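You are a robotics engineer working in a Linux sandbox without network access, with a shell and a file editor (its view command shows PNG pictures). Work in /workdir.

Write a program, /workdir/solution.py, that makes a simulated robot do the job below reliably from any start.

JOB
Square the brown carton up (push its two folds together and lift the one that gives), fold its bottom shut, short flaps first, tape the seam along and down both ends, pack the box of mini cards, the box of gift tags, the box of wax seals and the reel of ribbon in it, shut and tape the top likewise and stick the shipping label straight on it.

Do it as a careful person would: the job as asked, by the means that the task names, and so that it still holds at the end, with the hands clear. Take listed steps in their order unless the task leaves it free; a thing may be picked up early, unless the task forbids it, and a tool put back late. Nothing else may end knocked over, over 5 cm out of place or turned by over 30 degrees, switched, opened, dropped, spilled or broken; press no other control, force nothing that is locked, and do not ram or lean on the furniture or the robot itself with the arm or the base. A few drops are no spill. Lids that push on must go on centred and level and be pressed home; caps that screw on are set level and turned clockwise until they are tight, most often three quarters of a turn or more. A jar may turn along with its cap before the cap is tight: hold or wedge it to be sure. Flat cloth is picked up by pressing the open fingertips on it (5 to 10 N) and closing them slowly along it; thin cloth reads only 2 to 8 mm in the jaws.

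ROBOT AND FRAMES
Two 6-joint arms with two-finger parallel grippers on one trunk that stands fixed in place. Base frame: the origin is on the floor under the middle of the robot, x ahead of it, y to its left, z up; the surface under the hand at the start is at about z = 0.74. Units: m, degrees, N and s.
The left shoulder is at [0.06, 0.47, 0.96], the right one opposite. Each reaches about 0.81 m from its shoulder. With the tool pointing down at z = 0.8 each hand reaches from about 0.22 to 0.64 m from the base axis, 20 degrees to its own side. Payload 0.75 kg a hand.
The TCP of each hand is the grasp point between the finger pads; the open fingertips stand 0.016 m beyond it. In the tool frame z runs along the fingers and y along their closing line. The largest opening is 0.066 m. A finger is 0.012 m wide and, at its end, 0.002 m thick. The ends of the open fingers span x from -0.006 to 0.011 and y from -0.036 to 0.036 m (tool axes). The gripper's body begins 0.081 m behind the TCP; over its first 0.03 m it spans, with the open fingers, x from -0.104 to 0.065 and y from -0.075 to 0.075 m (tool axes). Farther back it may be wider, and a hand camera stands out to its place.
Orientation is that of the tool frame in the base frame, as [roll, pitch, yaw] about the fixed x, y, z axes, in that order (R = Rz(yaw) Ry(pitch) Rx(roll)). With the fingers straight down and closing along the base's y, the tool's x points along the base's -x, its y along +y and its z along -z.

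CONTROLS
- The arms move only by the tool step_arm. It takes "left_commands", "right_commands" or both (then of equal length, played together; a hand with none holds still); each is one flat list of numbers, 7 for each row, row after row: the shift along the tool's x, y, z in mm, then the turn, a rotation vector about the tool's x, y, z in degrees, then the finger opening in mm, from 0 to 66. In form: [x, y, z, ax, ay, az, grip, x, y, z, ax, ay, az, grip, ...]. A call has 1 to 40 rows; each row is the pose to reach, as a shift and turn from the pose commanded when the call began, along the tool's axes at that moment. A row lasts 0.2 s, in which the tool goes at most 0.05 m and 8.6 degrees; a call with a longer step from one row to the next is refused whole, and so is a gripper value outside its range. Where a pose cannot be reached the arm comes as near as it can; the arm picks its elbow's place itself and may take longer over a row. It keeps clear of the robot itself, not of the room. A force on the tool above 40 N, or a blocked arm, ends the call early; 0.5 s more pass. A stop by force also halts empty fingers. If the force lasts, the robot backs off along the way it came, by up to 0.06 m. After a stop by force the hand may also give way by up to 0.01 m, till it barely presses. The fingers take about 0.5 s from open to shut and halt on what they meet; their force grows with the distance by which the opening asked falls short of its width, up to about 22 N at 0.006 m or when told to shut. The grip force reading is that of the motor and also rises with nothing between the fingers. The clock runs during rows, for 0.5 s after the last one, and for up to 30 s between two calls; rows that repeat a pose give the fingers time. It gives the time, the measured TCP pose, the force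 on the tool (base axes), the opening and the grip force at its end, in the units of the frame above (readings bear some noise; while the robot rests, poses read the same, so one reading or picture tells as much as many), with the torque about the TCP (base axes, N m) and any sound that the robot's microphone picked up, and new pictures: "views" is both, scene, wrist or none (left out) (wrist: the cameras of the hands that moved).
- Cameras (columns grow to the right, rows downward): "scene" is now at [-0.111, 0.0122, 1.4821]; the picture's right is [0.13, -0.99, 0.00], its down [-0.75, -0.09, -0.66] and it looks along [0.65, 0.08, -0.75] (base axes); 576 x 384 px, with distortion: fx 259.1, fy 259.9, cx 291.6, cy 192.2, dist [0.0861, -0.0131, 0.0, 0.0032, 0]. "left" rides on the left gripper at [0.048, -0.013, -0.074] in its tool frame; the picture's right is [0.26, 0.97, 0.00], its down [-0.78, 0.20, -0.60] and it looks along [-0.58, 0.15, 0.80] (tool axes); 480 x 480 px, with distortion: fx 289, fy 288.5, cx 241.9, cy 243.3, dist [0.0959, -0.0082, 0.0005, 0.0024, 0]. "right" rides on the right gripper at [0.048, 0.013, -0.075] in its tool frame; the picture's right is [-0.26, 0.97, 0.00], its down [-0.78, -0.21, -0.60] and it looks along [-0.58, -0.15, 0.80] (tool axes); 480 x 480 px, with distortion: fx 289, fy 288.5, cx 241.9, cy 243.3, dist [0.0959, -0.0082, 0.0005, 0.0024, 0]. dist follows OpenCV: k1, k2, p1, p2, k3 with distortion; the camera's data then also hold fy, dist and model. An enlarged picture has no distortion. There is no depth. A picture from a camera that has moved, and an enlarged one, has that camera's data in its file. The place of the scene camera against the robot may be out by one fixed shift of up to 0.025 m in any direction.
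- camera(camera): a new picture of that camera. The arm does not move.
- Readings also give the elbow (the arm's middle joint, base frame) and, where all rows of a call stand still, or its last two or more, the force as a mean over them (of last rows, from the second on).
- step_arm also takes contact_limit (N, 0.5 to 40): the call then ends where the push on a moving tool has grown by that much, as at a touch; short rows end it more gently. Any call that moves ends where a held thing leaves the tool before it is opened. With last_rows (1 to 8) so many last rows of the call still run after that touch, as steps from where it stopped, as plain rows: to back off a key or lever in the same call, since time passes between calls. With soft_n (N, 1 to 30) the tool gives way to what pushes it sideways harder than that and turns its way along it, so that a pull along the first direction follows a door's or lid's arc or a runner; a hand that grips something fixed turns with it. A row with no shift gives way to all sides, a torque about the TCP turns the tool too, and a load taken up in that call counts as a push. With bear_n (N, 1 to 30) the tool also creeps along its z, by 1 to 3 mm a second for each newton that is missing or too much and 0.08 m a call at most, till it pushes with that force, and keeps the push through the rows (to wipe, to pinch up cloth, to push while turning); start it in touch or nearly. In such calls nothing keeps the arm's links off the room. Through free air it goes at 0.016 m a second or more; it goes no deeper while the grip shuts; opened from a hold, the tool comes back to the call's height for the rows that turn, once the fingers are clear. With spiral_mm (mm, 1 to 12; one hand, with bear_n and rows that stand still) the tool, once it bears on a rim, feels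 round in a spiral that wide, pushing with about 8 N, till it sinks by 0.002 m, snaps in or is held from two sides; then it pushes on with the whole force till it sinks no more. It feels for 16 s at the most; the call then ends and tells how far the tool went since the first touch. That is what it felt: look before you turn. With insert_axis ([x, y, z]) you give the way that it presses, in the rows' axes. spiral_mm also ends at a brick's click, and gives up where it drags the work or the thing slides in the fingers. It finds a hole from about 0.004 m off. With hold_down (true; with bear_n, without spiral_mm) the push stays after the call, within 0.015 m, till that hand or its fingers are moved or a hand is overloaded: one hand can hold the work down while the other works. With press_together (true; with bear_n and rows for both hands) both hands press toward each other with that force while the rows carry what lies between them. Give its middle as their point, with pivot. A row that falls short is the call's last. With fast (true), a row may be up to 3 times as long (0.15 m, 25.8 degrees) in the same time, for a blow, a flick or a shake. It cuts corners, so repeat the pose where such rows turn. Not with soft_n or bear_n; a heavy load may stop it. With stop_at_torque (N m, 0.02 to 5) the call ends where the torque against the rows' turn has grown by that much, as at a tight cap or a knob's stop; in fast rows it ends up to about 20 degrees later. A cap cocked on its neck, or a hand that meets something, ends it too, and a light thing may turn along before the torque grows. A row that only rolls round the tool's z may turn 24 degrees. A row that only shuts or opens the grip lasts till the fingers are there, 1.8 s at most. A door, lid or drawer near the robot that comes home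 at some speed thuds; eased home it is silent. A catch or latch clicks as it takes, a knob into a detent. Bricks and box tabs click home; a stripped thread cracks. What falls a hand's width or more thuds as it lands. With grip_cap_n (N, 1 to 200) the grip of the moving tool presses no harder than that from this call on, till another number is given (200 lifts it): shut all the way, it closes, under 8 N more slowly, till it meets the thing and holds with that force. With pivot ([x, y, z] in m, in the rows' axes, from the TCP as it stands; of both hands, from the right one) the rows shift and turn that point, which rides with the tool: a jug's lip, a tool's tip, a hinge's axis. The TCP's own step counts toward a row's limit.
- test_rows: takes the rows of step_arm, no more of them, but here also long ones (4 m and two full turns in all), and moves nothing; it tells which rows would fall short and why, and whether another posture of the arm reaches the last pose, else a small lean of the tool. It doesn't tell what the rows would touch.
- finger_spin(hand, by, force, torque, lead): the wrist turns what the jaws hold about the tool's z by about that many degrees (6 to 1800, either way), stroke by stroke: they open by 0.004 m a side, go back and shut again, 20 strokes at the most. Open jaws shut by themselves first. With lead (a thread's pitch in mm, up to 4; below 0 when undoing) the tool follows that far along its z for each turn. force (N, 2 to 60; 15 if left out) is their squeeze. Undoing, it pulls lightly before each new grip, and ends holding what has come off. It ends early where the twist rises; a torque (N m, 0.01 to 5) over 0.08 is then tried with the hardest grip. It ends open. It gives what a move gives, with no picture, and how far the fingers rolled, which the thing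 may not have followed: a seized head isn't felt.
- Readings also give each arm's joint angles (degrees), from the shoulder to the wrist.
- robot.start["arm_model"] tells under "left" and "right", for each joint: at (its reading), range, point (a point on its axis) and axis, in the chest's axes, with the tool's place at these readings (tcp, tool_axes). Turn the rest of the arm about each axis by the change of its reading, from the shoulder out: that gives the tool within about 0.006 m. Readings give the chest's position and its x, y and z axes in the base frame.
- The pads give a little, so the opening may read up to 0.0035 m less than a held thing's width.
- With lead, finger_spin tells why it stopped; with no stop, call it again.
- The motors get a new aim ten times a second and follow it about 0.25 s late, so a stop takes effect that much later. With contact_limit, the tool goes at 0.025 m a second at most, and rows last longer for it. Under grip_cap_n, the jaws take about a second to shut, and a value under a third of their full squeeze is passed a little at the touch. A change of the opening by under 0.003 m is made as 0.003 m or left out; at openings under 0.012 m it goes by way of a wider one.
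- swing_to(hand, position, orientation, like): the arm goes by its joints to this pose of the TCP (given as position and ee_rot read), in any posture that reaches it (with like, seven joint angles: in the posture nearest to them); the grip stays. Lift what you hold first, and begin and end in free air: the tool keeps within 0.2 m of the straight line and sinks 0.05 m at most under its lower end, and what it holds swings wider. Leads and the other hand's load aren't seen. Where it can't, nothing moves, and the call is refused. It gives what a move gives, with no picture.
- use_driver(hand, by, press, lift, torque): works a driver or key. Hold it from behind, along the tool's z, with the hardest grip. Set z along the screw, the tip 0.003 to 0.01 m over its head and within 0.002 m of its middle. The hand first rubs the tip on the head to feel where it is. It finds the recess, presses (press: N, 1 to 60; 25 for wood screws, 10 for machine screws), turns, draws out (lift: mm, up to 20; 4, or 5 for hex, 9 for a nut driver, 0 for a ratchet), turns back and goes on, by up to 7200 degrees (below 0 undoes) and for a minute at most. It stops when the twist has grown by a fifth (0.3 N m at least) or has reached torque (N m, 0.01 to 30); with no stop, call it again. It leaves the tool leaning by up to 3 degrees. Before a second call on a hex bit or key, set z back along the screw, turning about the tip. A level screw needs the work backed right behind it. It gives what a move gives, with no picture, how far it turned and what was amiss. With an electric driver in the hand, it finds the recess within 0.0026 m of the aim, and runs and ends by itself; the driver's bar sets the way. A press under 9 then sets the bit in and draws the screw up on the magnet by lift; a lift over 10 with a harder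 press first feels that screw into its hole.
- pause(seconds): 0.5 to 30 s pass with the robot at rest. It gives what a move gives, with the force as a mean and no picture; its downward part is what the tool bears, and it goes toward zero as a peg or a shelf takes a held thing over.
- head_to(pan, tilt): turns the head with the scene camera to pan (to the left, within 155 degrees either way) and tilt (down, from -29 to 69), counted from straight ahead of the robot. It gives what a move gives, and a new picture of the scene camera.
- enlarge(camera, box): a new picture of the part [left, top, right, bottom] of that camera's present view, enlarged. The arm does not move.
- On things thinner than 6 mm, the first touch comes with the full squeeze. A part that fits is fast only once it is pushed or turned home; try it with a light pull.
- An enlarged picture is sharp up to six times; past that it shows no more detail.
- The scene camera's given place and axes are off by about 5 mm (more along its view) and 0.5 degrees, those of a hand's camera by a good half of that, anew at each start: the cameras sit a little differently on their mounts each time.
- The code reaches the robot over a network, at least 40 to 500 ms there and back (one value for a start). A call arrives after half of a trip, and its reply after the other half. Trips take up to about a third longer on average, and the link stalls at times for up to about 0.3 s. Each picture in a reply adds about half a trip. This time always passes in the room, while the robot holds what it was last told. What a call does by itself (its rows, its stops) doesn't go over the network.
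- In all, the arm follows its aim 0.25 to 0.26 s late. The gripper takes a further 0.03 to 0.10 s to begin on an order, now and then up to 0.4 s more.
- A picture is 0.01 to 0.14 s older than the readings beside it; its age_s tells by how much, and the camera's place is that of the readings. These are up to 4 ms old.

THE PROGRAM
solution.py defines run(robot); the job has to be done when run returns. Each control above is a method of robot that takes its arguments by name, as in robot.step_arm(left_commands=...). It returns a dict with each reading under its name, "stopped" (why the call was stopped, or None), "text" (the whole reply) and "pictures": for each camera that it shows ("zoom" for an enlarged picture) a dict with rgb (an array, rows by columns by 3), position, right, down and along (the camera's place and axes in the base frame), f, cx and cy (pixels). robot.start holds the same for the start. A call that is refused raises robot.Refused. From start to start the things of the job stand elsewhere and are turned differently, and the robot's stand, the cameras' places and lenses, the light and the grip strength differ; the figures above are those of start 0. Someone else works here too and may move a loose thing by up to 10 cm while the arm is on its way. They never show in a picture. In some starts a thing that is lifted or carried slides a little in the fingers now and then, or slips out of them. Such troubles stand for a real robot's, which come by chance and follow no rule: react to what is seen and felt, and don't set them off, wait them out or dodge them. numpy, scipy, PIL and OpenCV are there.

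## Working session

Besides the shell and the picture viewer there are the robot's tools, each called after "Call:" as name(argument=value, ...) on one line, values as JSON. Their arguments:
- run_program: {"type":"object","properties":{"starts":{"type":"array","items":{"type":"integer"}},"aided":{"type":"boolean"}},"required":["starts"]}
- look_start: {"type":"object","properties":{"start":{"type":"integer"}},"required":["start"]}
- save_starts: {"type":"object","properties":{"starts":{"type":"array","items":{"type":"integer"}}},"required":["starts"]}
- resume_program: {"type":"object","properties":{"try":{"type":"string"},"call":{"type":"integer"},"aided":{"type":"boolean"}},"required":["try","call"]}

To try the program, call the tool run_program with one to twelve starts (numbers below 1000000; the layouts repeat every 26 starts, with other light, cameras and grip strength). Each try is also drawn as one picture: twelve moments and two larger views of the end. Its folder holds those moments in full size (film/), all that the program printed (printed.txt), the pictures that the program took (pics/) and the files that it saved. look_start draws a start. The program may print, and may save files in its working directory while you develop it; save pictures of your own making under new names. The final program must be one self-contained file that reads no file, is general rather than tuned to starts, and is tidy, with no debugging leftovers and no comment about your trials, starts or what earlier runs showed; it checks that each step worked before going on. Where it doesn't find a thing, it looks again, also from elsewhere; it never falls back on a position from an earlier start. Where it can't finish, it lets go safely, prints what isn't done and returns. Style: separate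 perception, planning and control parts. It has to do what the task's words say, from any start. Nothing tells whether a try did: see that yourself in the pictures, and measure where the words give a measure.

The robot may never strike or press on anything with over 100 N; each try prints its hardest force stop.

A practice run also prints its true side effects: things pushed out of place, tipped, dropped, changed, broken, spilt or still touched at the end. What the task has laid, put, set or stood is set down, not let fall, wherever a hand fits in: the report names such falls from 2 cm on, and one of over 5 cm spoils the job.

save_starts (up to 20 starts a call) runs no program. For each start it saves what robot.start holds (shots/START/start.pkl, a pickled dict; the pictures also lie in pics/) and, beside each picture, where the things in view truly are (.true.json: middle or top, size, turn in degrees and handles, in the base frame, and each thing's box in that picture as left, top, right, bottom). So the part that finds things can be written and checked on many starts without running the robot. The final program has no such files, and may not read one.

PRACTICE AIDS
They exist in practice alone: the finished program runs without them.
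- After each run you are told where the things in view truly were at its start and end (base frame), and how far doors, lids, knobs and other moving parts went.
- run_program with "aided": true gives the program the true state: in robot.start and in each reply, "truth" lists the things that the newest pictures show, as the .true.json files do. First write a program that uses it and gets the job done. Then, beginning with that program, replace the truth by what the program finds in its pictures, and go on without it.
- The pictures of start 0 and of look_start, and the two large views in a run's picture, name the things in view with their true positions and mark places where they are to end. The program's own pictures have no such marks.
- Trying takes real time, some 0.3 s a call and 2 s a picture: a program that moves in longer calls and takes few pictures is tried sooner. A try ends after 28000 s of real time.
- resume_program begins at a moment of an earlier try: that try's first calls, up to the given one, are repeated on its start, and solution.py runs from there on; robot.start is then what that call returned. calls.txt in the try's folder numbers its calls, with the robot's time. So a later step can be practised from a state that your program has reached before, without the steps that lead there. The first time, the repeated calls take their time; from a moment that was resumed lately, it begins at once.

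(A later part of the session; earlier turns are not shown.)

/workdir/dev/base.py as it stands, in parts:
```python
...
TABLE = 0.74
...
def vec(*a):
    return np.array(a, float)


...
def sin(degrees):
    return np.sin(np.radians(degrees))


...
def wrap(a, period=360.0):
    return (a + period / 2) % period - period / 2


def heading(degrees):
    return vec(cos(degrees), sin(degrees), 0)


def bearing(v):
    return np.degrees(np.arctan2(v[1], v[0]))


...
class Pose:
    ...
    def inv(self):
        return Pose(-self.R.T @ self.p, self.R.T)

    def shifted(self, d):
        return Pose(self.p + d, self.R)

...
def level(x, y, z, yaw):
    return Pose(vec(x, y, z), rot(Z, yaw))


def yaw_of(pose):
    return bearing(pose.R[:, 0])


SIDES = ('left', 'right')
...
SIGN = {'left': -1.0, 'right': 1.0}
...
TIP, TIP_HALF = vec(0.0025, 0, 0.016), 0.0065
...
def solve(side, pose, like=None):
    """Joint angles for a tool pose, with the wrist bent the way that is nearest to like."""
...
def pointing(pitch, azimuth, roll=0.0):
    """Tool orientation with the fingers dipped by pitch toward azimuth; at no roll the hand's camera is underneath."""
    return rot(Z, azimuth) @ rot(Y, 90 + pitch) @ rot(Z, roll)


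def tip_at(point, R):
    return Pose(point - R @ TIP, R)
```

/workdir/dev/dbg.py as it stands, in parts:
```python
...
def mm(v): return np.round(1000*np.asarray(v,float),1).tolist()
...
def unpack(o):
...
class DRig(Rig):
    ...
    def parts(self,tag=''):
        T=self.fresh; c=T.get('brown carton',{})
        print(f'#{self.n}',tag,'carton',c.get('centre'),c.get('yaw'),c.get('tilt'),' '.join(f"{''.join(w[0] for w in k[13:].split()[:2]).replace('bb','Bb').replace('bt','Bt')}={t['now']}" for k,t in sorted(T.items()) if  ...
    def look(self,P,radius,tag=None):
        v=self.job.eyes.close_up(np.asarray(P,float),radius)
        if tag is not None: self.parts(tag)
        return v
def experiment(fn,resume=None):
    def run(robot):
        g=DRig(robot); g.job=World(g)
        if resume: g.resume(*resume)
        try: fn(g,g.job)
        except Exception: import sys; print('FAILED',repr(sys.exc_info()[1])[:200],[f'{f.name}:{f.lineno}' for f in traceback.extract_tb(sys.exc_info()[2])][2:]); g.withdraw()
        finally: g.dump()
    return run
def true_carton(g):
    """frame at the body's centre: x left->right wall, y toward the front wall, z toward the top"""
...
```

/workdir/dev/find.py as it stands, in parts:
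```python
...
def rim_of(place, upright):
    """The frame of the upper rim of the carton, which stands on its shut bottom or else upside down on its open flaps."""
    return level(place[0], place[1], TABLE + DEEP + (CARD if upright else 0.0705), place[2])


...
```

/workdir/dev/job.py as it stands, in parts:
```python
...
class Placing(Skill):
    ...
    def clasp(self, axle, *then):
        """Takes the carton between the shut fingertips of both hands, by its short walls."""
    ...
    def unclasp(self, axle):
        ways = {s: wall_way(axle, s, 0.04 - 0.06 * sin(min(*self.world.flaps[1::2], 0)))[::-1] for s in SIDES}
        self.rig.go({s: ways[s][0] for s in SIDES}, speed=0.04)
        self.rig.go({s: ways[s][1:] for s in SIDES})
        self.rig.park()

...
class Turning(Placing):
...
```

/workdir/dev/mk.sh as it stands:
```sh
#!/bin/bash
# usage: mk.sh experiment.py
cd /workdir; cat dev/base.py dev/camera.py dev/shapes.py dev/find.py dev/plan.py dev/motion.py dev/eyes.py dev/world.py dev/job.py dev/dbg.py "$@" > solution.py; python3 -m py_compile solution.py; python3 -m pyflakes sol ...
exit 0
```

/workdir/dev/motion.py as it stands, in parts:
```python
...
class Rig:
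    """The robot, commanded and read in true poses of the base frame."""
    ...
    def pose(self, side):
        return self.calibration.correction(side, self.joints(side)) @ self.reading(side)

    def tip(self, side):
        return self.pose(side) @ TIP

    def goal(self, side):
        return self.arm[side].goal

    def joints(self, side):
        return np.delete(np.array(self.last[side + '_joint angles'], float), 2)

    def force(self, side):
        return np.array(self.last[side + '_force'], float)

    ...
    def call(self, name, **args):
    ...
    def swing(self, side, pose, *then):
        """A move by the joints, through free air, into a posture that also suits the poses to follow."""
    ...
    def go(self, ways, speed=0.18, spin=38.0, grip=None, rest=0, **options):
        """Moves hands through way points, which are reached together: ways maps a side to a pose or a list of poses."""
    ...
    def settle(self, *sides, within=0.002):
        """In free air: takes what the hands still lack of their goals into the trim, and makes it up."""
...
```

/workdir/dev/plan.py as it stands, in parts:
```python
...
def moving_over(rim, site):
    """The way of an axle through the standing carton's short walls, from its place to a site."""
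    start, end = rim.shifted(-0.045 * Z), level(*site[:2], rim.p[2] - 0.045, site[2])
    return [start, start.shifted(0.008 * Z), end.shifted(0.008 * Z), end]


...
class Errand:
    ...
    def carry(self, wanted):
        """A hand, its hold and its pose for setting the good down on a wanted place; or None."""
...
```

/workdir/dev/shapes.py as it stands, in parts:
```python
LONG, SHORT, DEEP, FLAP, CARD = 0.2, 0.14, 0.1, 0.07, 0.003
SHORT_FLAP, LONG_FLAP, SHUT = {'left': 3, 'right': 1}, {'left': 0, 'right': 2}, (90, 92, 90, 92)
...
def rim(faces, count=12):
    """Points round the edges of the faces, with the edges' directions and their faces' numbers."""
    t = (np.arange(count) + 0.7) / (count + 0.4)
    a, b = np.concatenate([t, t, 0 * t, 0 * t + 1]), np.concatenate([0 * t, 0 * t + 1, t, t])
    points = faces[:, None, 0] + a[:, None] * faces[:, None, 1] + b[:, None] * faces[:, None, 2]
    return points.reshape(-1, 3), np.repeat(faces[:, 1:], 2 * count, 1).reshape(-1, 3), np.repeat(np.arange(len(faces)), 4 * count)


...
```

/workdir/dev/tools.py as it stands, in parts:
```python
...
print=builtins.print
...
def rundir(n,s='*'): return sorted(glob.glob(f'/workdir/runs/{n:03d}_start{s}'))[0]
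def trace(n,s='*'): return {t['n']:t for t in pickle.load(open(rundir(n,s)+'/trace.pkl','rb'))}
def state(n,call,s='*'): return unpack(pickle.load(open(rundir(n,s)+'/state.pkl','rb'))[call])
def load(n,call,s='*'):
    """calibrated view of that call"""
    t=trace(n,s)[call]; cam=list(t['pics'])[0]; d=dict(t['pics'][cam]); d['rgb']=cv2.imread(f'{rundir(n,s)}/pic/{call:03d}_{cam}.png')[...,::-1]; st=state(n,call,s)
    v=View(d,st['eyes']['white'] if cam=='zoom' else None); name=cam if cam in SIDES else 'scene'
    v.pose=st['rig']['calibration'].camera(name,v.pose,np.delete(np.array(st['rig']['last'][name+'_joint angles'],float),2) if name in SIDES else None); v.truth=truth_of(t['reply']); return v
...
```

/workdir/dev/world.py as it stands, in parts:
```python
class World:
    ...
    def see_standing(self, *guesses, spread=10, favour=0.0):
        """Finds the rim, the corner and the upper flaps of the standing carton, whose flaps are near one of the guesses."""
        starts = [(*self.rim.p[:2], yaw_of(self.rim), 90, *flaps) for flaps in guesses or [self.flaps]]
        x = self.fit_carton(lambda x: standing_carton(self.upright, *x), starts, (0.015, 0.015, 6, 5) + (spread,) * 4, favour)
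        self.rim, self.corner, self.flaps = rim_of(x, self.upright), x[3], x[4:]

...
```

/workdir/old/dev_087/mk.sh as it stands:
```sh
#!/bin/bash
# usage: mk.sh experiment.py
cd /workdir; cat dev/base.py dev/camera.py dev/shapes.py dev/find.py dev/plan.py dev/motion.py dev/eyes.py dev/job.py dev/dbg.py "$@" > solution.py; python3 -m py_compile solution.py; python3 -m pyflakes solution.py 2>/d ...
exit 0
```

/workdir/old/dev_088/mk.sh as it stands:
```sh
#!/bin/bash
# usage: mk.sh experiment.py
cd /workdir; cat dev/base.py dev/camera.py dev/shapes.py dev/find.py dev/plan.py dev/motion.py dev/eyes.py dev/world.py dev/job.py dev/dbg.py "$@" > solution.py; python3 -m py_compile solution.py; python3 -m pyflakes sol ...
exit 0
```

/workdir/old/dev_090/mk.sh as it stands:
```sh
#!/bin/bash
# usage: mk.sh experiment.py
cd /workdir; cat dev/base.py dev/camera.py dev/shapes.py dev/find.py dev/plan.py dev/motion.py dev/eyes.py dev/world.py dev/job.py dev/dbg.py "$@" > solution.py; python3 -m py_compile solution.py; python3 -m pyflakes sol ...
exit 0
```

View /workdir/out/m.png

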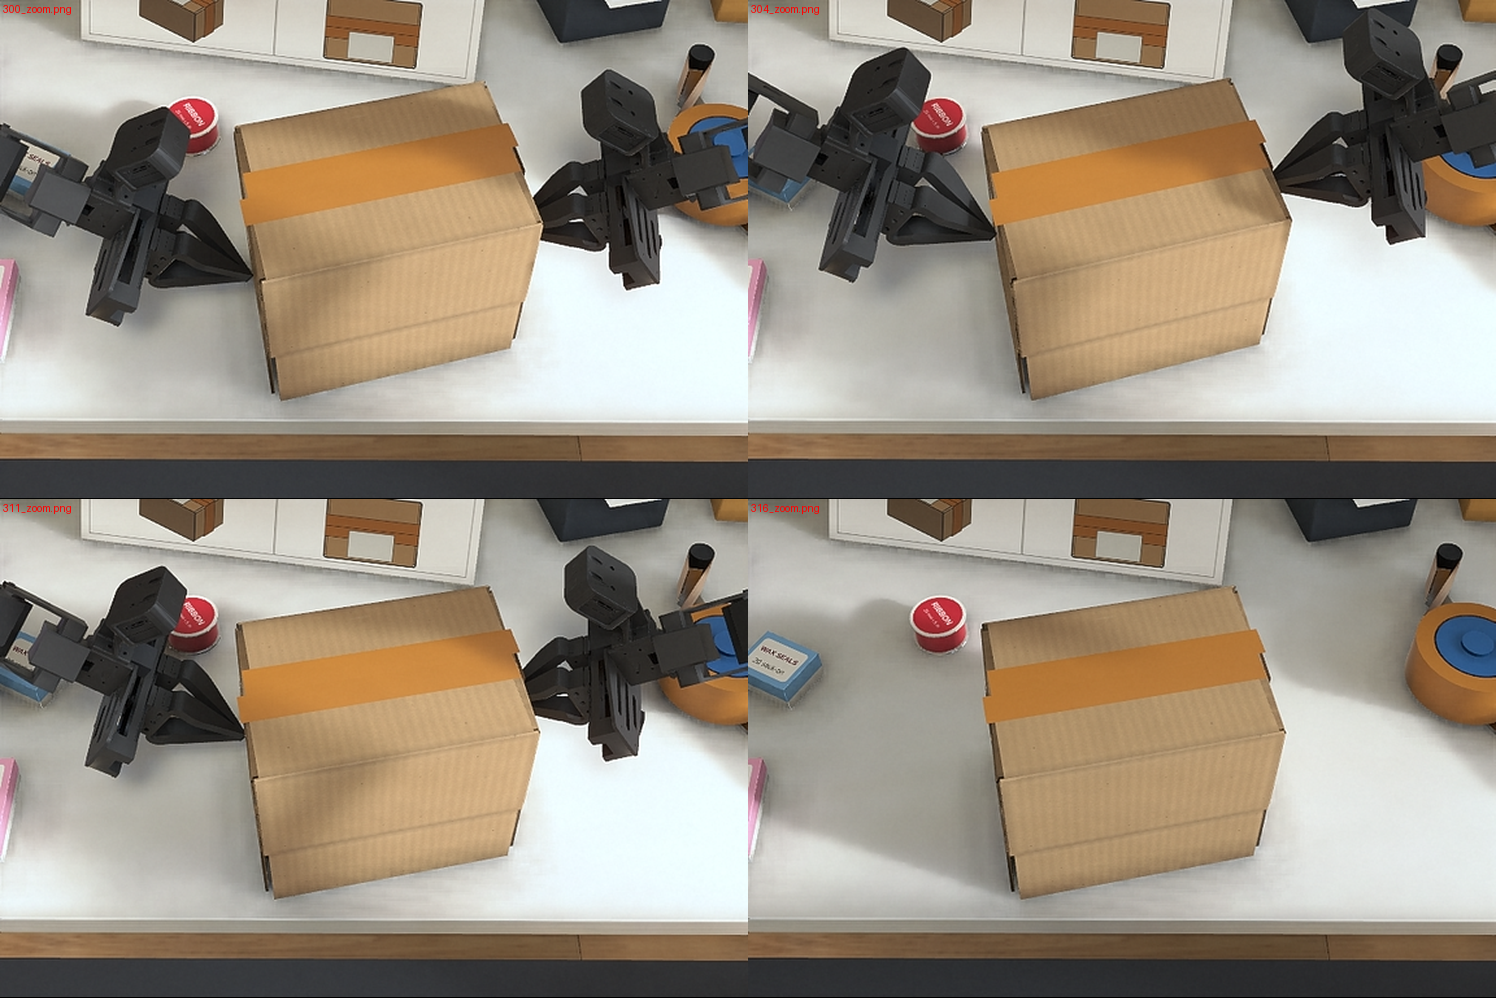

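```bash
cd /workdir; cat > /tmp/f.py <<'E'
exec(open('/workdir/dev/tools.py').read())
def show(run,s,a,b):
    T=trace(run,s); S=pickle.load(open(rundir(run,s)+'/state.pkl','rb'))
    for n in range(a,b+1):
        if T[n]['name'] in('enlarge','head_to'): continue
        st=unpack(S[n]); r=Rig.__new__(Rig); r.__dict__.update(st['rig'])
        print(n,T[n]['name'][:5],*[f"{s[0]} tip {mm(r.tip(s))} err {mm(r.tip(s)-r.goal(s)@TIP)} dq {(r.joints(s)-solve(s,r.arm[s].sent,r.joints(s))).round(1).tolist()} F {r.force(s).round().tolist()}" for s in SIDES])
show(91,46,294,314); print(); show(90,47,305,316)
E
python3 /tmp/f.py | sed 's/\.0,/,/g; s/\.0\]/]/g'
```

```text
294 step_ l tip [325.8, 107.5, 818.4] err [-2.4, 2.7, -4.6] dq [-0.2, -0, 0.8, -0.3, -0.1, -0] F [-7, 7, 5] r tip [248, -420.1, 1082.6] err [0.4, 0.5, -1.4] dq [-0, 1.1, 0.5, 0.1, -0.1, -0.2] F [3, 1, -4]
295 swing l tip [326.8, 107, 817.7] err [-1.5, 2.3, -5.4] dq [-0.1, 0.2, 0.6, -0.1, -0.1, -0.2] F [-5, 4, 6] r tip [373.8, -161.1, 932.7] err [-5.6, -2, -10.3] dq [0.2, 0.1, 0.6, -0.2, 0.4, 0.4] F [-12, -3, 1]
296 step_ l tip [327, 106.8, 817.7] err [-1.2, 2.1, -5.4] dq [-0.1, 0.3, 0.6, -0.1, -0.1, -0.2] F [-4, 4, 6] r tip [372.6, -137.6, 818.3] err [-2.1, -2, -4.7] dq [-0.1, 0.1, 0.4, -0.8, 0, 0.8] F [-9, -6, 6]
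297 step_ l tip [327.6, 105.4, 823.3] err [-0.7, 0.6, 0.2] dq [-0.2, 1.9, 0.5, -0.6, 0.1, 0.5] F [-0, 2, -8] r tip [374.7, -135.9, 819.5] err [-0, -0.3, -3.5] dq [-0.1, 2.3, 0.3, -0.7, 0.1, 0.5] F [-2, -1, -8]
298 step_ l tip [327.7, 105, 823.6] err [-0.5, 0.2, 0.5] dq [-0.1, 1.9, 0.5, -0.6, 0.2, 0.5] F [0, 2, -9] r tip [375.5, -135.3, 823.5] err [0.8, 0.3, 0.4] dq [-0.1, 2.3, 0.1, -0.6, 0.1, 0.3] F [1, -0, -10]
299 step_ l tip [335.3, 86, 816.2] err [1.5, 8.7, -6.8] dq [-1, 0.4, 1, -1.3, 0.3, 0.1] F [-12, 21, 5] r tip [378.9, -120.2, 820.7] err [9.7, -12, -2.3] dq [-2, 0.3, 0.8, -0.8, 0.3, -0.1] F [-7, -20, 7]
301 step_ l tip [335.3, 85, 832.9] err [1.5, 7.7, -10.1] dq [-0.9, 2.9, 0.9, -0.9, 0.2, -0.6] F [2, 12, -10] r tip [381.3, -120.8, 838.2] err [12.1, -12.6, -4.8] dq [-1.9, 2.5, 0.6, -0.5, 1, 0.3] F [3, -15, -10]
303 step_ l tip [335.9, 85.3, 870.5] err [2.1, 8, -9.1] dq [-0.9, 2.5, 1, -1.7, 0.2, 0.3] F [0, 13, -8] r tip [380.3, -120.9, 875.8] err [11.2, -12.7, -3.8] dq [-1.9, 2.2, 1, -0.7, 0.7, 0.3] F [1, -15, -8]
307 pause l tip [336.6, 85.2, 871.7] err [2.9, 7.9, -7.9] dq [-1, 2.3, 0.9, -1.7, 0.3, 0.3] F [2, 13, -7] r tip [382.3, -120.9, 877.5] err [13.2, -12.8, -2] dq [-2, 2.1, 0.8, -0.6, 0.7, 0.1] F [6, -13, -8]
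310 step_ l tip [376.7, 94.2, 811.6] err [2.1, 8.9, -7.9] dq [-0.9, 0.3, 1, -1.2, 0.6, 0.3] F [-14, 17, 5] r tip [409, -114.1, 816] err [9.8, -12.1, -3.6] dq [-1.6, 0.2, 0.9, -0.6, 1.2, 0.2] F [-10, -17, 6]
312 step_ l tip [369.3, 112.4, 816.5] err [-1.4, -0.6, -3.1] dq [0.3, 2.3, -0.3, -0.1, 0.6, 0.4] F [9, -6, -8] r tip [401.7, -128.5, 818] err [-1.4, 1.2, -1.6] dq [0.3, 2.3, -0.3, -0, 0.7, 0.5] F [11, 6, -10]
313 step_ l tip [367.8, 134.5, 937.3] err [0.4, -2.3, -2.3] dq [0.3, 2.1, 0.5, -0.2, 0.5, 0] F [-1, -2, -8] r tip [406, -151.4, 938.1] err [-0.4, 2.1, -1.5] dq [0.2, 2.3, 0.8, 0.2, 0.2, -0.8] F [-1, 1, -8]
314 swing l tip [250.4, 420.4, 1086.3] err [2.8, -0.3, 2.3] dq [-0.1, 0.9, -0.1, -0, -0.2, -0.2] F [9, -5, 5] r tip [406.8, -151.2, 940.5] err [0.4, 2.3, 1] dq [0.2, 2, 0.7, -0, 0.1, -0.6] F [2, 3, -8]

305 swing l tip [279.1, 66.3, 836.8] err [-1, 2.2, -6.3] dq [-0.1, 0.2, 0.5, -0.6, 0.4, 0.3] F [-6, 6, 6] r tip [451.4, -143.2, 961.2] err [0.2, 0.6, -7.3] dq [0.1, 0.3, 0.6, -0.3, 0.4, 0.2] F [-17, -6, -2]
306 step_ l tip [279.4, 66, 836.9] err [-0.7, 1.9, -6.1] dq [-0.1, 0.2, 0.4, -0.6, 0.3, 0.3] F [-4, 5, 6] r tip [435, -128.1, 841.5] err [-0.8, -2.7, -7] dq [-0.1, 0.7, -1.1, -0.5, -0.7, 0.7] F [4, 1, 4]
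307 step_ l tip [280.6, 63.8, 841.1] err [0.5, -0.3, -1.9] dq [-0.1, 2.3, 0.2, -0.1, 0.2, -0.4] F [6, -8, -9] r tip [435.5, -126.2, 843.6] err [-0.3, -0.8, -4.9] dq [-0.1, 3.5, -1.3, -0.5, -0.8, 0.6] F [18, 8, -6]
308 step_ l tip [280.7, 63.8, 841.9] err [0.5, -0.3, -1.2] dq [-0.1, 2.3, 0.2, 0, 0.1, -0.5] F [6, -7, -10] r tip [435.9, -125.6, 847.6] err [0.1, -0.2, -0.9] dq [-0.2, 3.3, -0.9, -0.5, -0.4, 0.4] F [20, 8, -5]
309 step_ l tip [290.7, 46.9, 838.3] err [-7.4, 4.3, -4.7] dq [0, 0, 1.4, -1.6, -0.1, 0.5] F [-17, 22, 8] r tip [428.3, -118.3, 846.4] err [10.5, -14.4, -2.1] dq [-1.9, 2.7, -0.1, -1.4, 0.2, -0.2] F [26, 1, -7]
310 step_ l tip [369.3, 95.7, 875.4] err [6.6, 12.1, -10.8] dq [-1.6, 0.7, 0.6, -2, 0.5, 0.3] F [-6, 16, 2] r tip [393.7, -110.3, 895.6] err [5.7, -7.9, 3.9] dq [-1.4, 0.1, -0.4, -1.2, -0.3, -1] F [2, -13, 7]
312 step_ l tip [362, 92.1, 861.3] err [-0.7, 8.5, -9.5] dq [-0.9, 0.5, 0.2, -1.7, 0.2, 0.7] F [-2, 11, 3] r tip [399, -110.7, 881.7] err [11, -8.3, 5.5] dq [-1.7, 2.1, -0.2, 0.6, -0.1, -0.2] F [13, -6, -9]
314 step_ l tip [359.9, 91.1, 837.1] err [-2.8, 7.5, -7.4] dq [-0.8, 0.4, 0.4, -1.3, 0, -0.1] F [0, 9, 4] r tip [399.9, -113.3, 852.7] err [11.6, -8.9, 2.7] dq [-1.6, 0, 0.9, -0.2, 1, 0.5] F [-8, -15, 4]
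316 step_ l tip [296.1, 76.7, 820.7] err [-4.6, 2.6, -3.9] dq [-0.3, 2.3, -0.1, -1.7, -0.3, 0.4] F [6, -3, -4] r tip [438.2, -78.1, 830.6] err [12.3, -10.3, 0.6] dq [-1.7, 0.2, 1, -0.9, 0.9, 0.4] F [-12, -16, 3]
```

```bash
cd /workdir; cat > exp/t2.py <<'E'
def rollnote(g,tag,P):
    g.look(P,0.2)
    try:
        C,w=true_carton(g); lat=np.cross(Z,heading(yaw_of(C)))
        print(f'#{g.n} t={g.last["t"]:.1f}',tag,'centre',mm(C.p),'yaw',round(yaw_of(C),1),'roll',round(np.degrees(np.arctan2(C.R[:,2]@lat,C.R[2,2])),1),'dip',round(np.degrees(np.arcsin(C.R[2,0])),1),
          'tips',*[mm(C.inv()@(g.pose(s)@TIP)) for s in SIDES],'az',*[round(wrap(bearing(g.pose(s).R[:,1])-yaw_of(C)-90-(90-w),180),1) for s in SIDES])
        return C
    except Exception as e: g.parts(tag)
def wp(A,s,gap,pitch,off,roll=0):
    R=pointing(pitch,yaw_of(A)+2.8+90+90*SIGN[s]-off,roll)
    return tip_at(A@(SIGN[s]*(LONG/2+CARD+gap+TIP_HALF*sin(pitch))*X),R)
def main(g,J):
    T=Turning(J); J.see_standing(SHUT,spread=3)
    way=moving_over(J.rim,vec(0.375,-0.01,-88)); T.clasp(*way); T.carry(*way[1:]); T.unclasp(way[-1]); J.rim=rim_of(vec(0.36,-0.01,-84),False); J.see_standing(SHUT,spread=3)
    A=level(*J.rim.p[:2],TABLE+0.125,yaw_of(J.rim))
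    for s in SIDES: g.swing(s,wp(A,s,0.04,33,0).shifted(0.1*Z),wp(A,s,0,33,0),wp(A,s,0,5,0)); g.go({s:wp(A,s,0.02,33,0)},grip=0)
    for o in ((33,0),(20,0),(10,0),(3,0),(42,0),(20,6),(20,-6),(10,12),(33,6),(33,-6)):
        g.go({s:wp(A,s,0.014,*o) for s in SIDES}); g.settle(*SIDES)
        g.go({s:wp(A,s,-0.012,*o) for s in SIDES},speed=0.04); rollnote(g,f'{o} in',A.p)
        g.go({s:wp(A.shifted(0.035*Z),s,-0.012,*o) for s in SIDES},speed=0.04); rollnote(g,'   up',A.p)
        g.go({s:wp(A,s,-0.012,*o) for s in SIDES},speed=0.04)
        g.go({s:wp(A,s,0.014,*o) for s in SIDES},speed=0.05); C=rollnote(g,'   out',A.p)
        if C is not None: A=level(*(C.p[:2]+0.0),A.p[2],yaw_of(C))
run=experiment(main,('090_start46',265))
E
dev/mk.sh exp/t2.py
```

```text
(no output)
```

Call:
resume_program(try="090_start46", call=265, aided=true)

```text
start 46: the program ran to its end; ended at 607 s after 110 calls; force stops 0; side effects: none; picture: runs/092_start46/film.png
truly, at the start (base frame, m): box of mini cards middle [0.401, 0.218, 0.757], turned -89.0 degrees; brown carton inside top [0.347, -0.015, 0.813], turned -103.0 degrees; box of gift tags middle [0.34, 0.316, 0.754], turned 3.0 degrees; box of wax seals middle [0.491, 0.308, 0.755], turned -117.0 degrees; reel of ribbon middle [0.549, 0.165, 0.754], turned -145.0 degrees; shipping label middle [0.712, -0.267, 0.815], turned -77.0 degrees; brown carton back wall middle [0.358, -0.162, 0.75], turned to 178.0 degrees (shut 90.0, open 0.0); brown carton left wall middle [0.397, 0.004, 0.747], turned to 2.0 degrees (shut 90.0, open 0.0); brown carton back bottom flap middle [0.275, -0.142, 0.75], turned to 0.0 degrees (shut 90.0, open 0.0); brown carton front bottom flap middle [0.307, -0.006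, 0.741], turned to 0.0 degrees (shut 90.0, open 0.0); brown carton left bottom flap middle [0.318, 0.023, 0.747], turned to 0.0 degrees (shut 90.0, open 0.0); pack of tissue paper middle [0.535, 0.45, 0.748], turned 2.0 degrees; brown carton back top flap middle [0.441, -0.181, 0.75], turned to 0.0 degrees (shut 90.0, open 0.0); brown carton front top flap middle [0.474, -0.045, 0.741], turned to 0.0 degrees (shut 90.0, open 0.0); brown carton left top flap middle [0.477, -0.015, 0.747], turned to 0.0 degrees (shut 90.0, open 0.0); blue tape gun middle [0.475, -0.349, 0.769], turned 27.0 degrees
truly, at the end (base frame, m): brown carton middle [0.304, -0.06, 0.86], turned -54.0 degrees; box of mini cards middle [0.29, 0.434, 0.757], turned -90.0 degrees; brown carton inside top [0.362, -0.018, 0.905], turned -54.0 degrees; box of gift tags middle [0.34, 0.316, 0.754], turned 3.0 degrees; box of wax seals middle [0.491, 0.308, 0.755], turned -117.0 degrees; reel of ribbon middle [0.549, 0.165, 0.754], turned -145.0 degrees; shipping label middle [0.712, -0.267, 0.815], turned -77.0 degrees; brown carton right wall middle [0.423, -0.103, 0.86], turned to 87.2 degrees (shut 90.0, open 0.0); brown carton left wall middle [0.304, 0.061, 0.86], turned to 87.2 degrees (shut 90.0, open 0.0); brown carton right bottom flap middle [0.403, -0.074, 0.907], turned to 89.9 degrees (shut 90.0, open 0.0); brown carton left bottom flap middle [0.323, 0.032, 0.907], turned to 89.9 degrees (shut 90.0, open 0.0); brown carton right top flap middle [0.423, -0.103, 0.778], turned to 0.1 degrees (shut 90.0, open 0.0); brown carton left top flap middle [0.304, 0.061, 0.778], turned to -0.0 degrees (shut 90.0, open 0.0); brown carton back bottom flap middle [0.395, -0.002, 0.91], turned to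 90.0 degrees (shut 90.0, open 0.0); brown carton front bottom flap middle [0.332, -0.039, 0.91], turned to 90.1 degrees (shut 90.0, open 0.0); brown carton back wall middle [0.423, 0.018, 0.86], turned to 92.8 degrees (shut 90.0, open 0.0)
truly, parts that move: brown carton back wall turns from 90 (shut) to 0 (open) degrees: 178 at the start, 92.7 to 178 on the way, 92.8 at the end; brown carton left wall turns from 90 (shut) to 0 (open) degrees: 2 at the start, 2 to 87.3 on the way, 87.2 at the end; brown carton back bottom flap turns from 90 (shut) to 0 (open) degrees: 0 at the start, 0 to 90.4 on the way, 90 at the end; brown carton front bottom flap turns from 90 (shut) to 0 (open) degrees: 0 at the start, 0 to 90.2 on the way, 90.1 at the end; brown carton left bottom flap turns from 90 (shut) to 0 (open) degrees: 0 at the start, 0 to 90.2 on the way, 89.9 at the end; brown carton back top flap turns from 90 (shut) to 0 (open) degrees: 0 at the start, 0 to 0 on the way, 0 at the end; brown carton front top flap turns from 90 (shut) to 0 (open) degrees: 0 at the start, -0.4 to 0 on the way, -0.1 at the end; brown carton left top flap turns from 90 (shut) to 0 (open) degrees: 0 at the start, 0 to 0 on the way, -0 at the end
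```

```bash
cd /workdir; cut -c1-200 runs/092_start46/log.txt
```

```text
#266 standing [0.3571, -0.0406] [-47.3, 92.9, 90.1, 92.0, 89.9, 92.0] 0.67  TRUE 0.3555 -0.0397 -47.0 87.3 fb=90.2 rb=90.4
#279 standing [0.3634, -0.012] [-84.4, 93.2, 90.0, 92.0, 90.0, 92.0] 0.65  TRUE 0.3614 -0.0109 -84.0 87.2 lb=90.1 rb=90.2
#288 t=518.2 (33, 0) in centre [361.1, -12.6, 860.0] yaw -81.4 roll 180.0 dip 0.0 tips [-105.4, -15.5, 2.0] [105.2, -4.7, -2.9] az -1.9 -4.2
#290 t=520.2    up centre [361.0, -12.9, 860.0] yaw -80.8 roll 180.0 dip 0.0 tips [-104.3, -17.2, -30.8] [106.1, -4.9, -33.8] az -2.2 -5.3
#293 t=523.4    out centre [362.0, -12.0, 860.0] yaw -80.8 roll 180.0 dip 0.0 tips [-120.2, -6.7, -2.8] [117.5, 5.9, -5.0] az -3.4 -3.9
#297 t=527.1 (20, 0) in centre [361.5, -13.3, 860.0] yaw -77.9 roll 180.0 dip 0.0 tips [-102.7, -14.8, -0.9] [105.3, -1.8, -2.6] az -1.0 -3.6
#299 t=529.2    up centre [361.4, -15.6, 860.0] yaw -77.3 roll 180.0 dip 0.0 tips [-103.7, -16.6, -35.1] [104.4, -5.0, -35.1] az -1.7 -5.0
#302 t=532.4    out centre [361.4, -13.5, 860.0] yaw -77.2 roll 180.0 dip 0.0 tips [-120.4, -8.6, -4.6] [116.2, 5.9, -3.5] az -2.9 -3.5
#305 t=535.4 (10, 0) in centre [371.3, -15.7, 860.0] yaw -76.7 roll 180.0 dip 0.0 tips [-103.4, -2.0, -7.6] [103.5, 0.2, -5.6] az 1.6 -1.9
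#307 t=537.3    up centre [370.3, -16.7, 889.7] yaw -76.7 roll -179.7 dip 1.1 tips [-104.0, -1.8, -6.4] [102.8, -0.4, -5.5] az 1.5 -2.6
#310 t=540.5    out centre [365.1, -15.2, 860.0] yaw -76.1 roll 180.0 dip 0.0 tips [-119.9, 0.9, -5.3] [114.0, 6.2, -3.3] az -0.4 -1.1
#316 t=545.9 (3, 0) in centre [373.1, -18.0, 860.0] yaw -76.1 roll 180.0 dip 0.0 tips [-102.9, -1.2, -6.3] [102.9, -1.9, -5.4] az 0.9 -1.7
#318 t=547.8    up centre [372.6, -17.9, 889.5] yaw -74.3 roll -179.5 dip 1.7 tips [-102.4, -2.4, -6.0] [103.5, -0.8, -5.7] az -0.8 -3.7
#321 t=551.0    out centre [368.9, -15.8, 860.0] yaw -75.0 roll 180.0 dip 0.0 tips [-119.7, 2.2, -3.7] [114.2, 5.7, -4.0] az -1.0 -1.1
#324 t=554.7 (42, 0) in centre [367.9, -18.0, 860.0] yaw -71.9 roll 180.0 dip 0.0 tips [-105.1, -11.9, 1.4] [106.6, -0.3, -2.2] az -2.7 -3.7
#326 t=556.7    up centre [368.7, -18.3, 860.0] yaw -71.4 roll 180.0 dip 0.0 tips [-104.8, -13.5, -32.1] [106.7, -0.4, -33.6] az -3.0 -4.2
#329 t=559.9    out centre [368.8, -16.4, 860.0] yaw -71.4 roll 180.0 dip 0.0 tips [-124.1, -7.6, -3.7] [119.7, 7.2, -3.8] az -3.7 -3.5
#335 t=565.5 (20, 6) in centre [367.8, -20.4, 860.0] yaw -68.8 roll 180.0 dip 0.0 tips [-103.7, -11.6, 0.5] [104.4, -2.7, -3.2] az -8.1 -9.7
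#337 t=567.4    up centre [368.6, -21.8, 860.0] yaw -68.3 roll 180.0 dip 0.0 tips [-104.0, -12.9, -33.7] [104.0, -4.3, -35.7] az -8.4 -10.9
#340 t=570.6    out centre [366.4, -17.2, 860.0] yaw -67.8 roll 180.0 dip 0.0 tips [-119.8, -10.5, -4.8] [117.8, 5.3, -3.7] az -9.2 -9.5
#344 t=574.6 (20, -6) in centre [367.9, -20.3, 860.0] yaw -64.5 roll 180.0 dip 0.0 tips [-103.2, -10.2, 3.1] [104.6, 2.8, -0.9] az 4.1 2.2
#346 t=576.5    up centre [369.4, -21.1, 860.0] yaw -63.4 roll 180.0 dip 0.0 tips [-103.2, -10.8, -30.7] [104.6, 2.3, -35.0] az 2.9 0.4
#349 t=579.7    out centre [367.3, -16.8, 860.0] yaw -63.2 roll 180.0 dip 0.0 tips [-119.4, -7.2, -3.4] [116.6, 10.0, -5.5] az 1.8 1.9
#353 t=583.6 (10, 12) in centre [374.3, -22.7, 860.0] yaw -61.4 roll 180.0 dip 0.0 tips [-103.1, 1.1, -6.0] [103.5, -0.6, -4.1] az -13.4 -16.4
#355 t=585.5    up centre [373.6, -21.4, 892.3] yaw -60.1 roll 179.9 dip 2.1 tips [-102.8, 0.1, -4.9] [104.2, -0.2, -2.7] az -15.1 -18.1
#358 t=588.8    out centre [369.3, -17.8, 860.0] yaw -61.4 roll 180.0 dip 0.0 tips [-119.8, -1.6, -3.1] [115.5, 2.6, -6.4] az -13.3 -14.7
#362 t=593.0 (33, 6) in centre [369.4, -23.1, 860.0] yaw -58.1 roll 180.0 dip 0.0 tips [-104.4, -10.5, 2.5] [105.5, -0.4, -1.8] az -8.8 -10.3
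#364 t=594.9    up centre [369.9, -23.3, 860.0] yaw -57.3 roll 180.0 dip 0.0 tips [-103.8, -10.4, -31.1] [105.9, -0.1, -35.6] az -9.7 -11.8
#367 t=598.1    out centre [366.4, -19.1, 860.0] yaw -58.1 roll 180.0 dip 0.0 tips [-121.3, -8.7, -2.8] [118.9, 3.1, -6.5] az -9.1 -9.1
#370 t=601.2 (33, -6) in centre [366.7, -23.7, 860.0] yaw -53.9 roll 180.0 dip 0.0 tips [-104.0, -9.0, 2.0] [105.7, 3.6, -1.3] az 2.2 1.0
#372 t=603.2    up centre [368.2, -24.9, 860.0] yaw -53.1 roll 180.0 dip 0.0 tips [-103.9, -9.1, -31.9] [105.7, 3.0, -35.3] az 1.3 -0.3
#375 t=606.7    out centre [363.7, -20.7, 860.0] yaw -53.9 roll 180.0 dip 0.0 tips [-121.7, -13.7, -3.3] [118.1, 4.3, -5.6] az 2.3 1.7
wall 254 s, sim 606.7 calls 375
```

```bash
cd /workdir
cat > exp/t3.py <<'E'
def rollnote(g,tag,P):
    g.look(P,0.2)
    try:
        C,w=true_carton(g); lat=np.cross(Z,heading(yaw_of(C)))
        print(f'#{g.n} t={g.last["t"]:.1f}',tag,'centre',mm(C.p),'yaw',round(yaw_of(C),1),'roll',round(np.degrees(np.arctan2(C.R[:,2]@lat,C.R[2,2])),1),'dip',round(np.degrees(np.arcsin(C.R[2,0])),1),
          'tips',*[mm(C.inv()@(g.pose(s)@TIP)) for s in SIDES])
        return C
    except Exception as e: g.parts(tag)
def wp(A,s,gap,pitch,off,roll=0):
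    R=pointing(pitch,yaw_of(A)+2.8+90+90*SIGN[s]-off,roll*SIGN[s])
    return tip_at(A@(SIGN[s]*(LONG/2+CARD+gap)*X),R)
def main(g,J):
    T=Turning(J); J.see_standing(SHUT,spread=3)
    way=moving_over(J.rim,vec(0.375,-0.01,-88)); T.clasp(*way); T.carry(*way[1:]); T.unclasp(way[-1]); J.rim=rim_of(vec(0.36,-0.01,-84),False); J.see_standing(SHUT,spread=3)
    A=level(*J.rim.p[:2],TABLE+0.0885,yaw_of(J.rim))@Pose(-0.012*Y)
    for s in SIDES: g.swing(s,wp(A,s,0.04,8,0).shifted(0.1*Z),wp(A,s,0,8,0,-90),wp(A,s,0,8,0,90)); g.go({s:wp(A,s,0.02,8,0)},grip=0)
    o=(9,8)
    g.go({s:wp(A,s,0.014,*o) for s in SIDES}); g.settle(*SIDES)
    g.go({s:wp(A,s,-0.012,*o) for s in SIDES},speed=0.04); rollnote(g,f'{o} in',A.p)
    B=A.shifted(0.07*Z)
    g.go({s:wp(B,s,-0.012,*o) for s in SIDES},speed=0.04); rollnote(g,'   up',A.p)
    g.call('pause',seconds=2); rollnote(g,'   2s',A.p)
    for gap in (-0.008,-0.005):
        g.go({s:wp(B,s,gap,*o) for s in SIDES},speed=0.04); rollnote(g,f'   gap {gap}',A.p)
    g.go({s:wp(B,s,-0.01,*o) for s in SIDES},speed=0.04)
    for r in (45,90,0,-90,0):
        g.go({s:wp(B,s,-0.01,*o,r) for s in SIDES},spin=30); rollnote(g,f'   roll {r}',A.p)
    g.go({s:wp(A.shifted(-0.003*Z),s,-0.01,*o) for s in SIDES},speed=0.04); rollnote(g,'   down',A.p)
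    g.go({s:wp(A,s,0.03,*o) for s in SIDES},speed=0.05); rollnote(g,'   out',A.p)
run=experiment(main,('090_start46',265))
E
dev/mk.sh exp/t3.py
```

```text
(no output)
```

Call:
resume_program(try="090_start46", call=265, aided=true)

```text
start 46: the program ran to its end; ended at 550 s after 45 calls; force stops 0; side effects: none; picture: runs/093_start46/film.png
truly, at the start (base frame, m): box of mini cards middle [0.401, 0.218, 0.757], turned -89.0 degrees; brown carton inside top [0.347, -0.015, 0.813], turned -103.0 degrees; box of gift tags middle [0.34, 0.316, 0.754], turned 3.0 degrees; box of wax seals middle [0.491, 0.308, 0.755], turned -117.0 degrees; reel of ribbon middle [0.549, 0.165, 0.754], turned -145.0 degrees; shipping label middle [0.712, -0.267, 0.815], turned -77.0 degrees; brown carton back wall middle [0.358, -0.162, 0.75], turned to 178.0 degrees (shut 90.0, open 0.0); brown carton left wall middle [0.397, 0.004, 0.747], turned to 2.0 degrees (shut 90.0, open 0.0); brown carton back bottom flap middle [0.275, -0.142, 0.75], turned to 0.0 degrees (shut 90.0, open 0.0); brown carton front bottom flap middle [0.307, -0.006, 0.741], turned to 0.0 degrees (shut 90.0, open 0.0); brown carton left bottom flap middle [0.318, 0.023, 0.747], turned to 0.0 degrees (shut 90.0, open 0.0); pack of tissue paper middle [0.535, 0.45, 0.748], turned 2.0 degrees; brown carton back top flap middle [0.441, -0.181, 0.75], turned to 0.0 degrees (shut 90.0, open 0.0); brown carton front top flap middle [0.474, -0.045, 0.741], turned to 0.0 degrees (shut 90.0, open 0.0); brown carton left top flap middle [0.477, -0.015, 0.747], turned to 0.0 degrees (shut 90.0, open 0.0); blue tape gun middle [0.475, -0.349, 0.769], turned 27.0 degrees
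truly, at the end (base frame, m): brown carton middle [0.297, -0.018, 0.86], turned -82.0 degrees; box of mini cards middle [0.29, 0.434, 0.757], turned -90.0 degrees; brown carton inside top [0.367, -0.008, 0.905], turned -82.0 degrees; box of gift tags middle [0.34, 0.316, 0.754], turned 3.0 degrees; box of wax seals middle [0.491, 0.308, 0.755], turned -117.0 degrees; reel of ribbon middle [0.549, 0.165, 0.754], turned -145.0 degrees; shipping label middle [0.712, -0.267, 0.815], turned -77.0 degrees; brown carton left wall middle [0.354, 0.089, 0.86], turned to 87.2 degrees (shut 90.0, open 0.0); brown carton right wall middle [0.382, -0.112, 0.86], turned to 87.2 degrees (shut 90.0, open 0.0); brown carton left top flap middle [0.354, 0.089, 0.778], turned to -0.0 degrees (shut 90.0, open 0.0); brown carton right top flap middle [0.381, -0.112, 0.778], turned to 0.1 degrees (shut 90.0, open 0.0); brown carton right bottom flap middle [0.378, -0.077, 0.907], turned to 89.8 degrees (shut 90.0, open 0.0); brown carton left bottom flap middle [0.357, 0.054, 0.907], turned to 89.8 degrees (shut 90.0, open 0.0); brown carton front top flap middle [0.296, -0.018, 0.775], turned to -0.5 degrees (shut 90.0, open 0.0); brown carton front bottom flap middle [0.332, -0.013, 0.91], turned to 90.2 degrees (shut 90.0, open 0.0); brown carton back bottom flap middle [0.404, -0.01, 0.91], turned to 90.1 degrees (shut 90.0, open 0.0)
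truly, parts that move: brown carton back wall turns from 90 (shut) to 0 (open) degrees: 178 at the start, 92.7 to 178 on the way, 92.8 at the end; brown carton left wall turns from 90 (shut) to 0 (open) degrees: 2 at the start, 2 to 87.3 on the way, 87.2 at the end; brown carton back bottom flap turns from 90 (shut) to 0 (open) degrees: 0 at the start, 0 to 90.4 on the way, 90.1 at the end; brown carton front bottom flap turns from 90 (shut) to 0 (open) degrees: 0 at the start, 0 to 90.2 on the way, 90.2 at the end; brown carton left bottom flap turns from 90 (shut) to 0 (open) degrees: 0 at the start, 0 to 90.2 on the way, 89.8 at the end; brown carton back top flap turns from 90 (shut) to 0 (open) degrees: 0 at the start, 0 to 0 on the way, 0 at the end; brown carton front top flap turns from 90 (shut) to 0 (open) degrees: 0 at the start, -6.4 to 0 on the way, -0.5 at the end; brown carton left top flap turns from 90 (shut) to 0 (open) degrees: 0 at the start, 0 to 0 on the way, -0 at the end
```

```bash
cd /workdir; cut -c1-200 runs/093_start46/log.txt
```

```text
#266 standing [0.3572, -0.0405] [-47.5, 92.9, 90.1, 92.0, 89.9, 92.0] 0.67  TRUE 0.3555 -0.0397 -47.0 87.3 fb=90.2 rb=90.4
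#279 standing [0.3631, -0.0123] [-84.4, 93.2, 90.0, 92.0, 90.0, 92.0] 0.66  TRUE 0.3614 -0.0109 -84.0 87.2 lb=90.2 rb=90.2
#287 t=518.3 (9, 8) in centre [373.2, -12.0, 860.0] yaw -82.5 roll 180.0 dip 0.0 tips [-103.8, 8.9, 31.5] [102.9, 11.6, 29.4]
#289 t=521.0    up centre [372.2, -12.3, 921.9] yaw -82.0 roll -179.8 dip 1.1 tips [-104.2, 9.2, 32.2] [102.7, 10.7, 29.6]
#291 t=523.9    2s centre [371.2, -12.3, 921.9] yaw -82.0 roll -179.8 dip 1.1 tips [-104.1, 8.4, 31.4] [102.9, 10.6, 29.5]
#293 t=525.1    gap -0.008 centre [369.2, -13.0, 922.0] yaw -82.5 roll 180.0 dip 0.0 tips [-104.1, 8.5, 31.9] [102.9, 10.8, 28.7]
#295 t=526.2    gap -0.005 centre [366.2, -12.0, 924.0] yaw -82.5 roll 180.0 dip 0.0 tips [-103.7, 8.2, 32.2] [103.4, 11.3, 29.2]
#298 t=529.7    roll 45 centre [389.3, -10.6, 907.4] yaw -82.5 roll -136.0 dip -0.0 tips [-103.5, 8.8, 30.7] [103.0, 12.4, 29.4]
#300 t=532.4    roll 90 centre [391.8, -10.1, 882.6] yaw -83.7 roll -91.2 dip -0.0 tips [-103.7, 9.1, 29.8] [103.3, 12.7, 29.7]
#302 t=536.5    roll 0 centre [370.2, -13.3, 922.5] yaw -82.0 roll -178.8 dip 0.4 tips [-104.5, 8.3, 31.4] [102.6, 10.9, 29.2]
#304 t=540.5    roll -90 centre [329.2, -18.2, 905.4] yaw -82.5 roll 92.3 dip 0.6 tips [-104.1, 10.5, 33.8] [103.0, 9.7, 31.2]
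#306 t=544.5    roll 0 centre [370.1, -12.6, 924.9] yaw -81.4 roll -179.9 dip 0.6 tips [-103.8, 7.7, 32.2] [103.3, 10.9, 29.9]
#308 t=547.4    down centre [373.2, -13.3, 860.0] yaw -82.0 roll 180.0 dip 0.0 tips [-103.9, 9.1, 31.8] [102.9, 10.1, 29.4]
#310 t=549.4    out centre [368.2, -11.4, 860.0] yaw -82.0 roll 180.0 dip 0.0 tips [-133.2, 12.4, 34.3] [129.8, 22.7, 32.4]
wall 147 s, sim 549.4 calls 310
```

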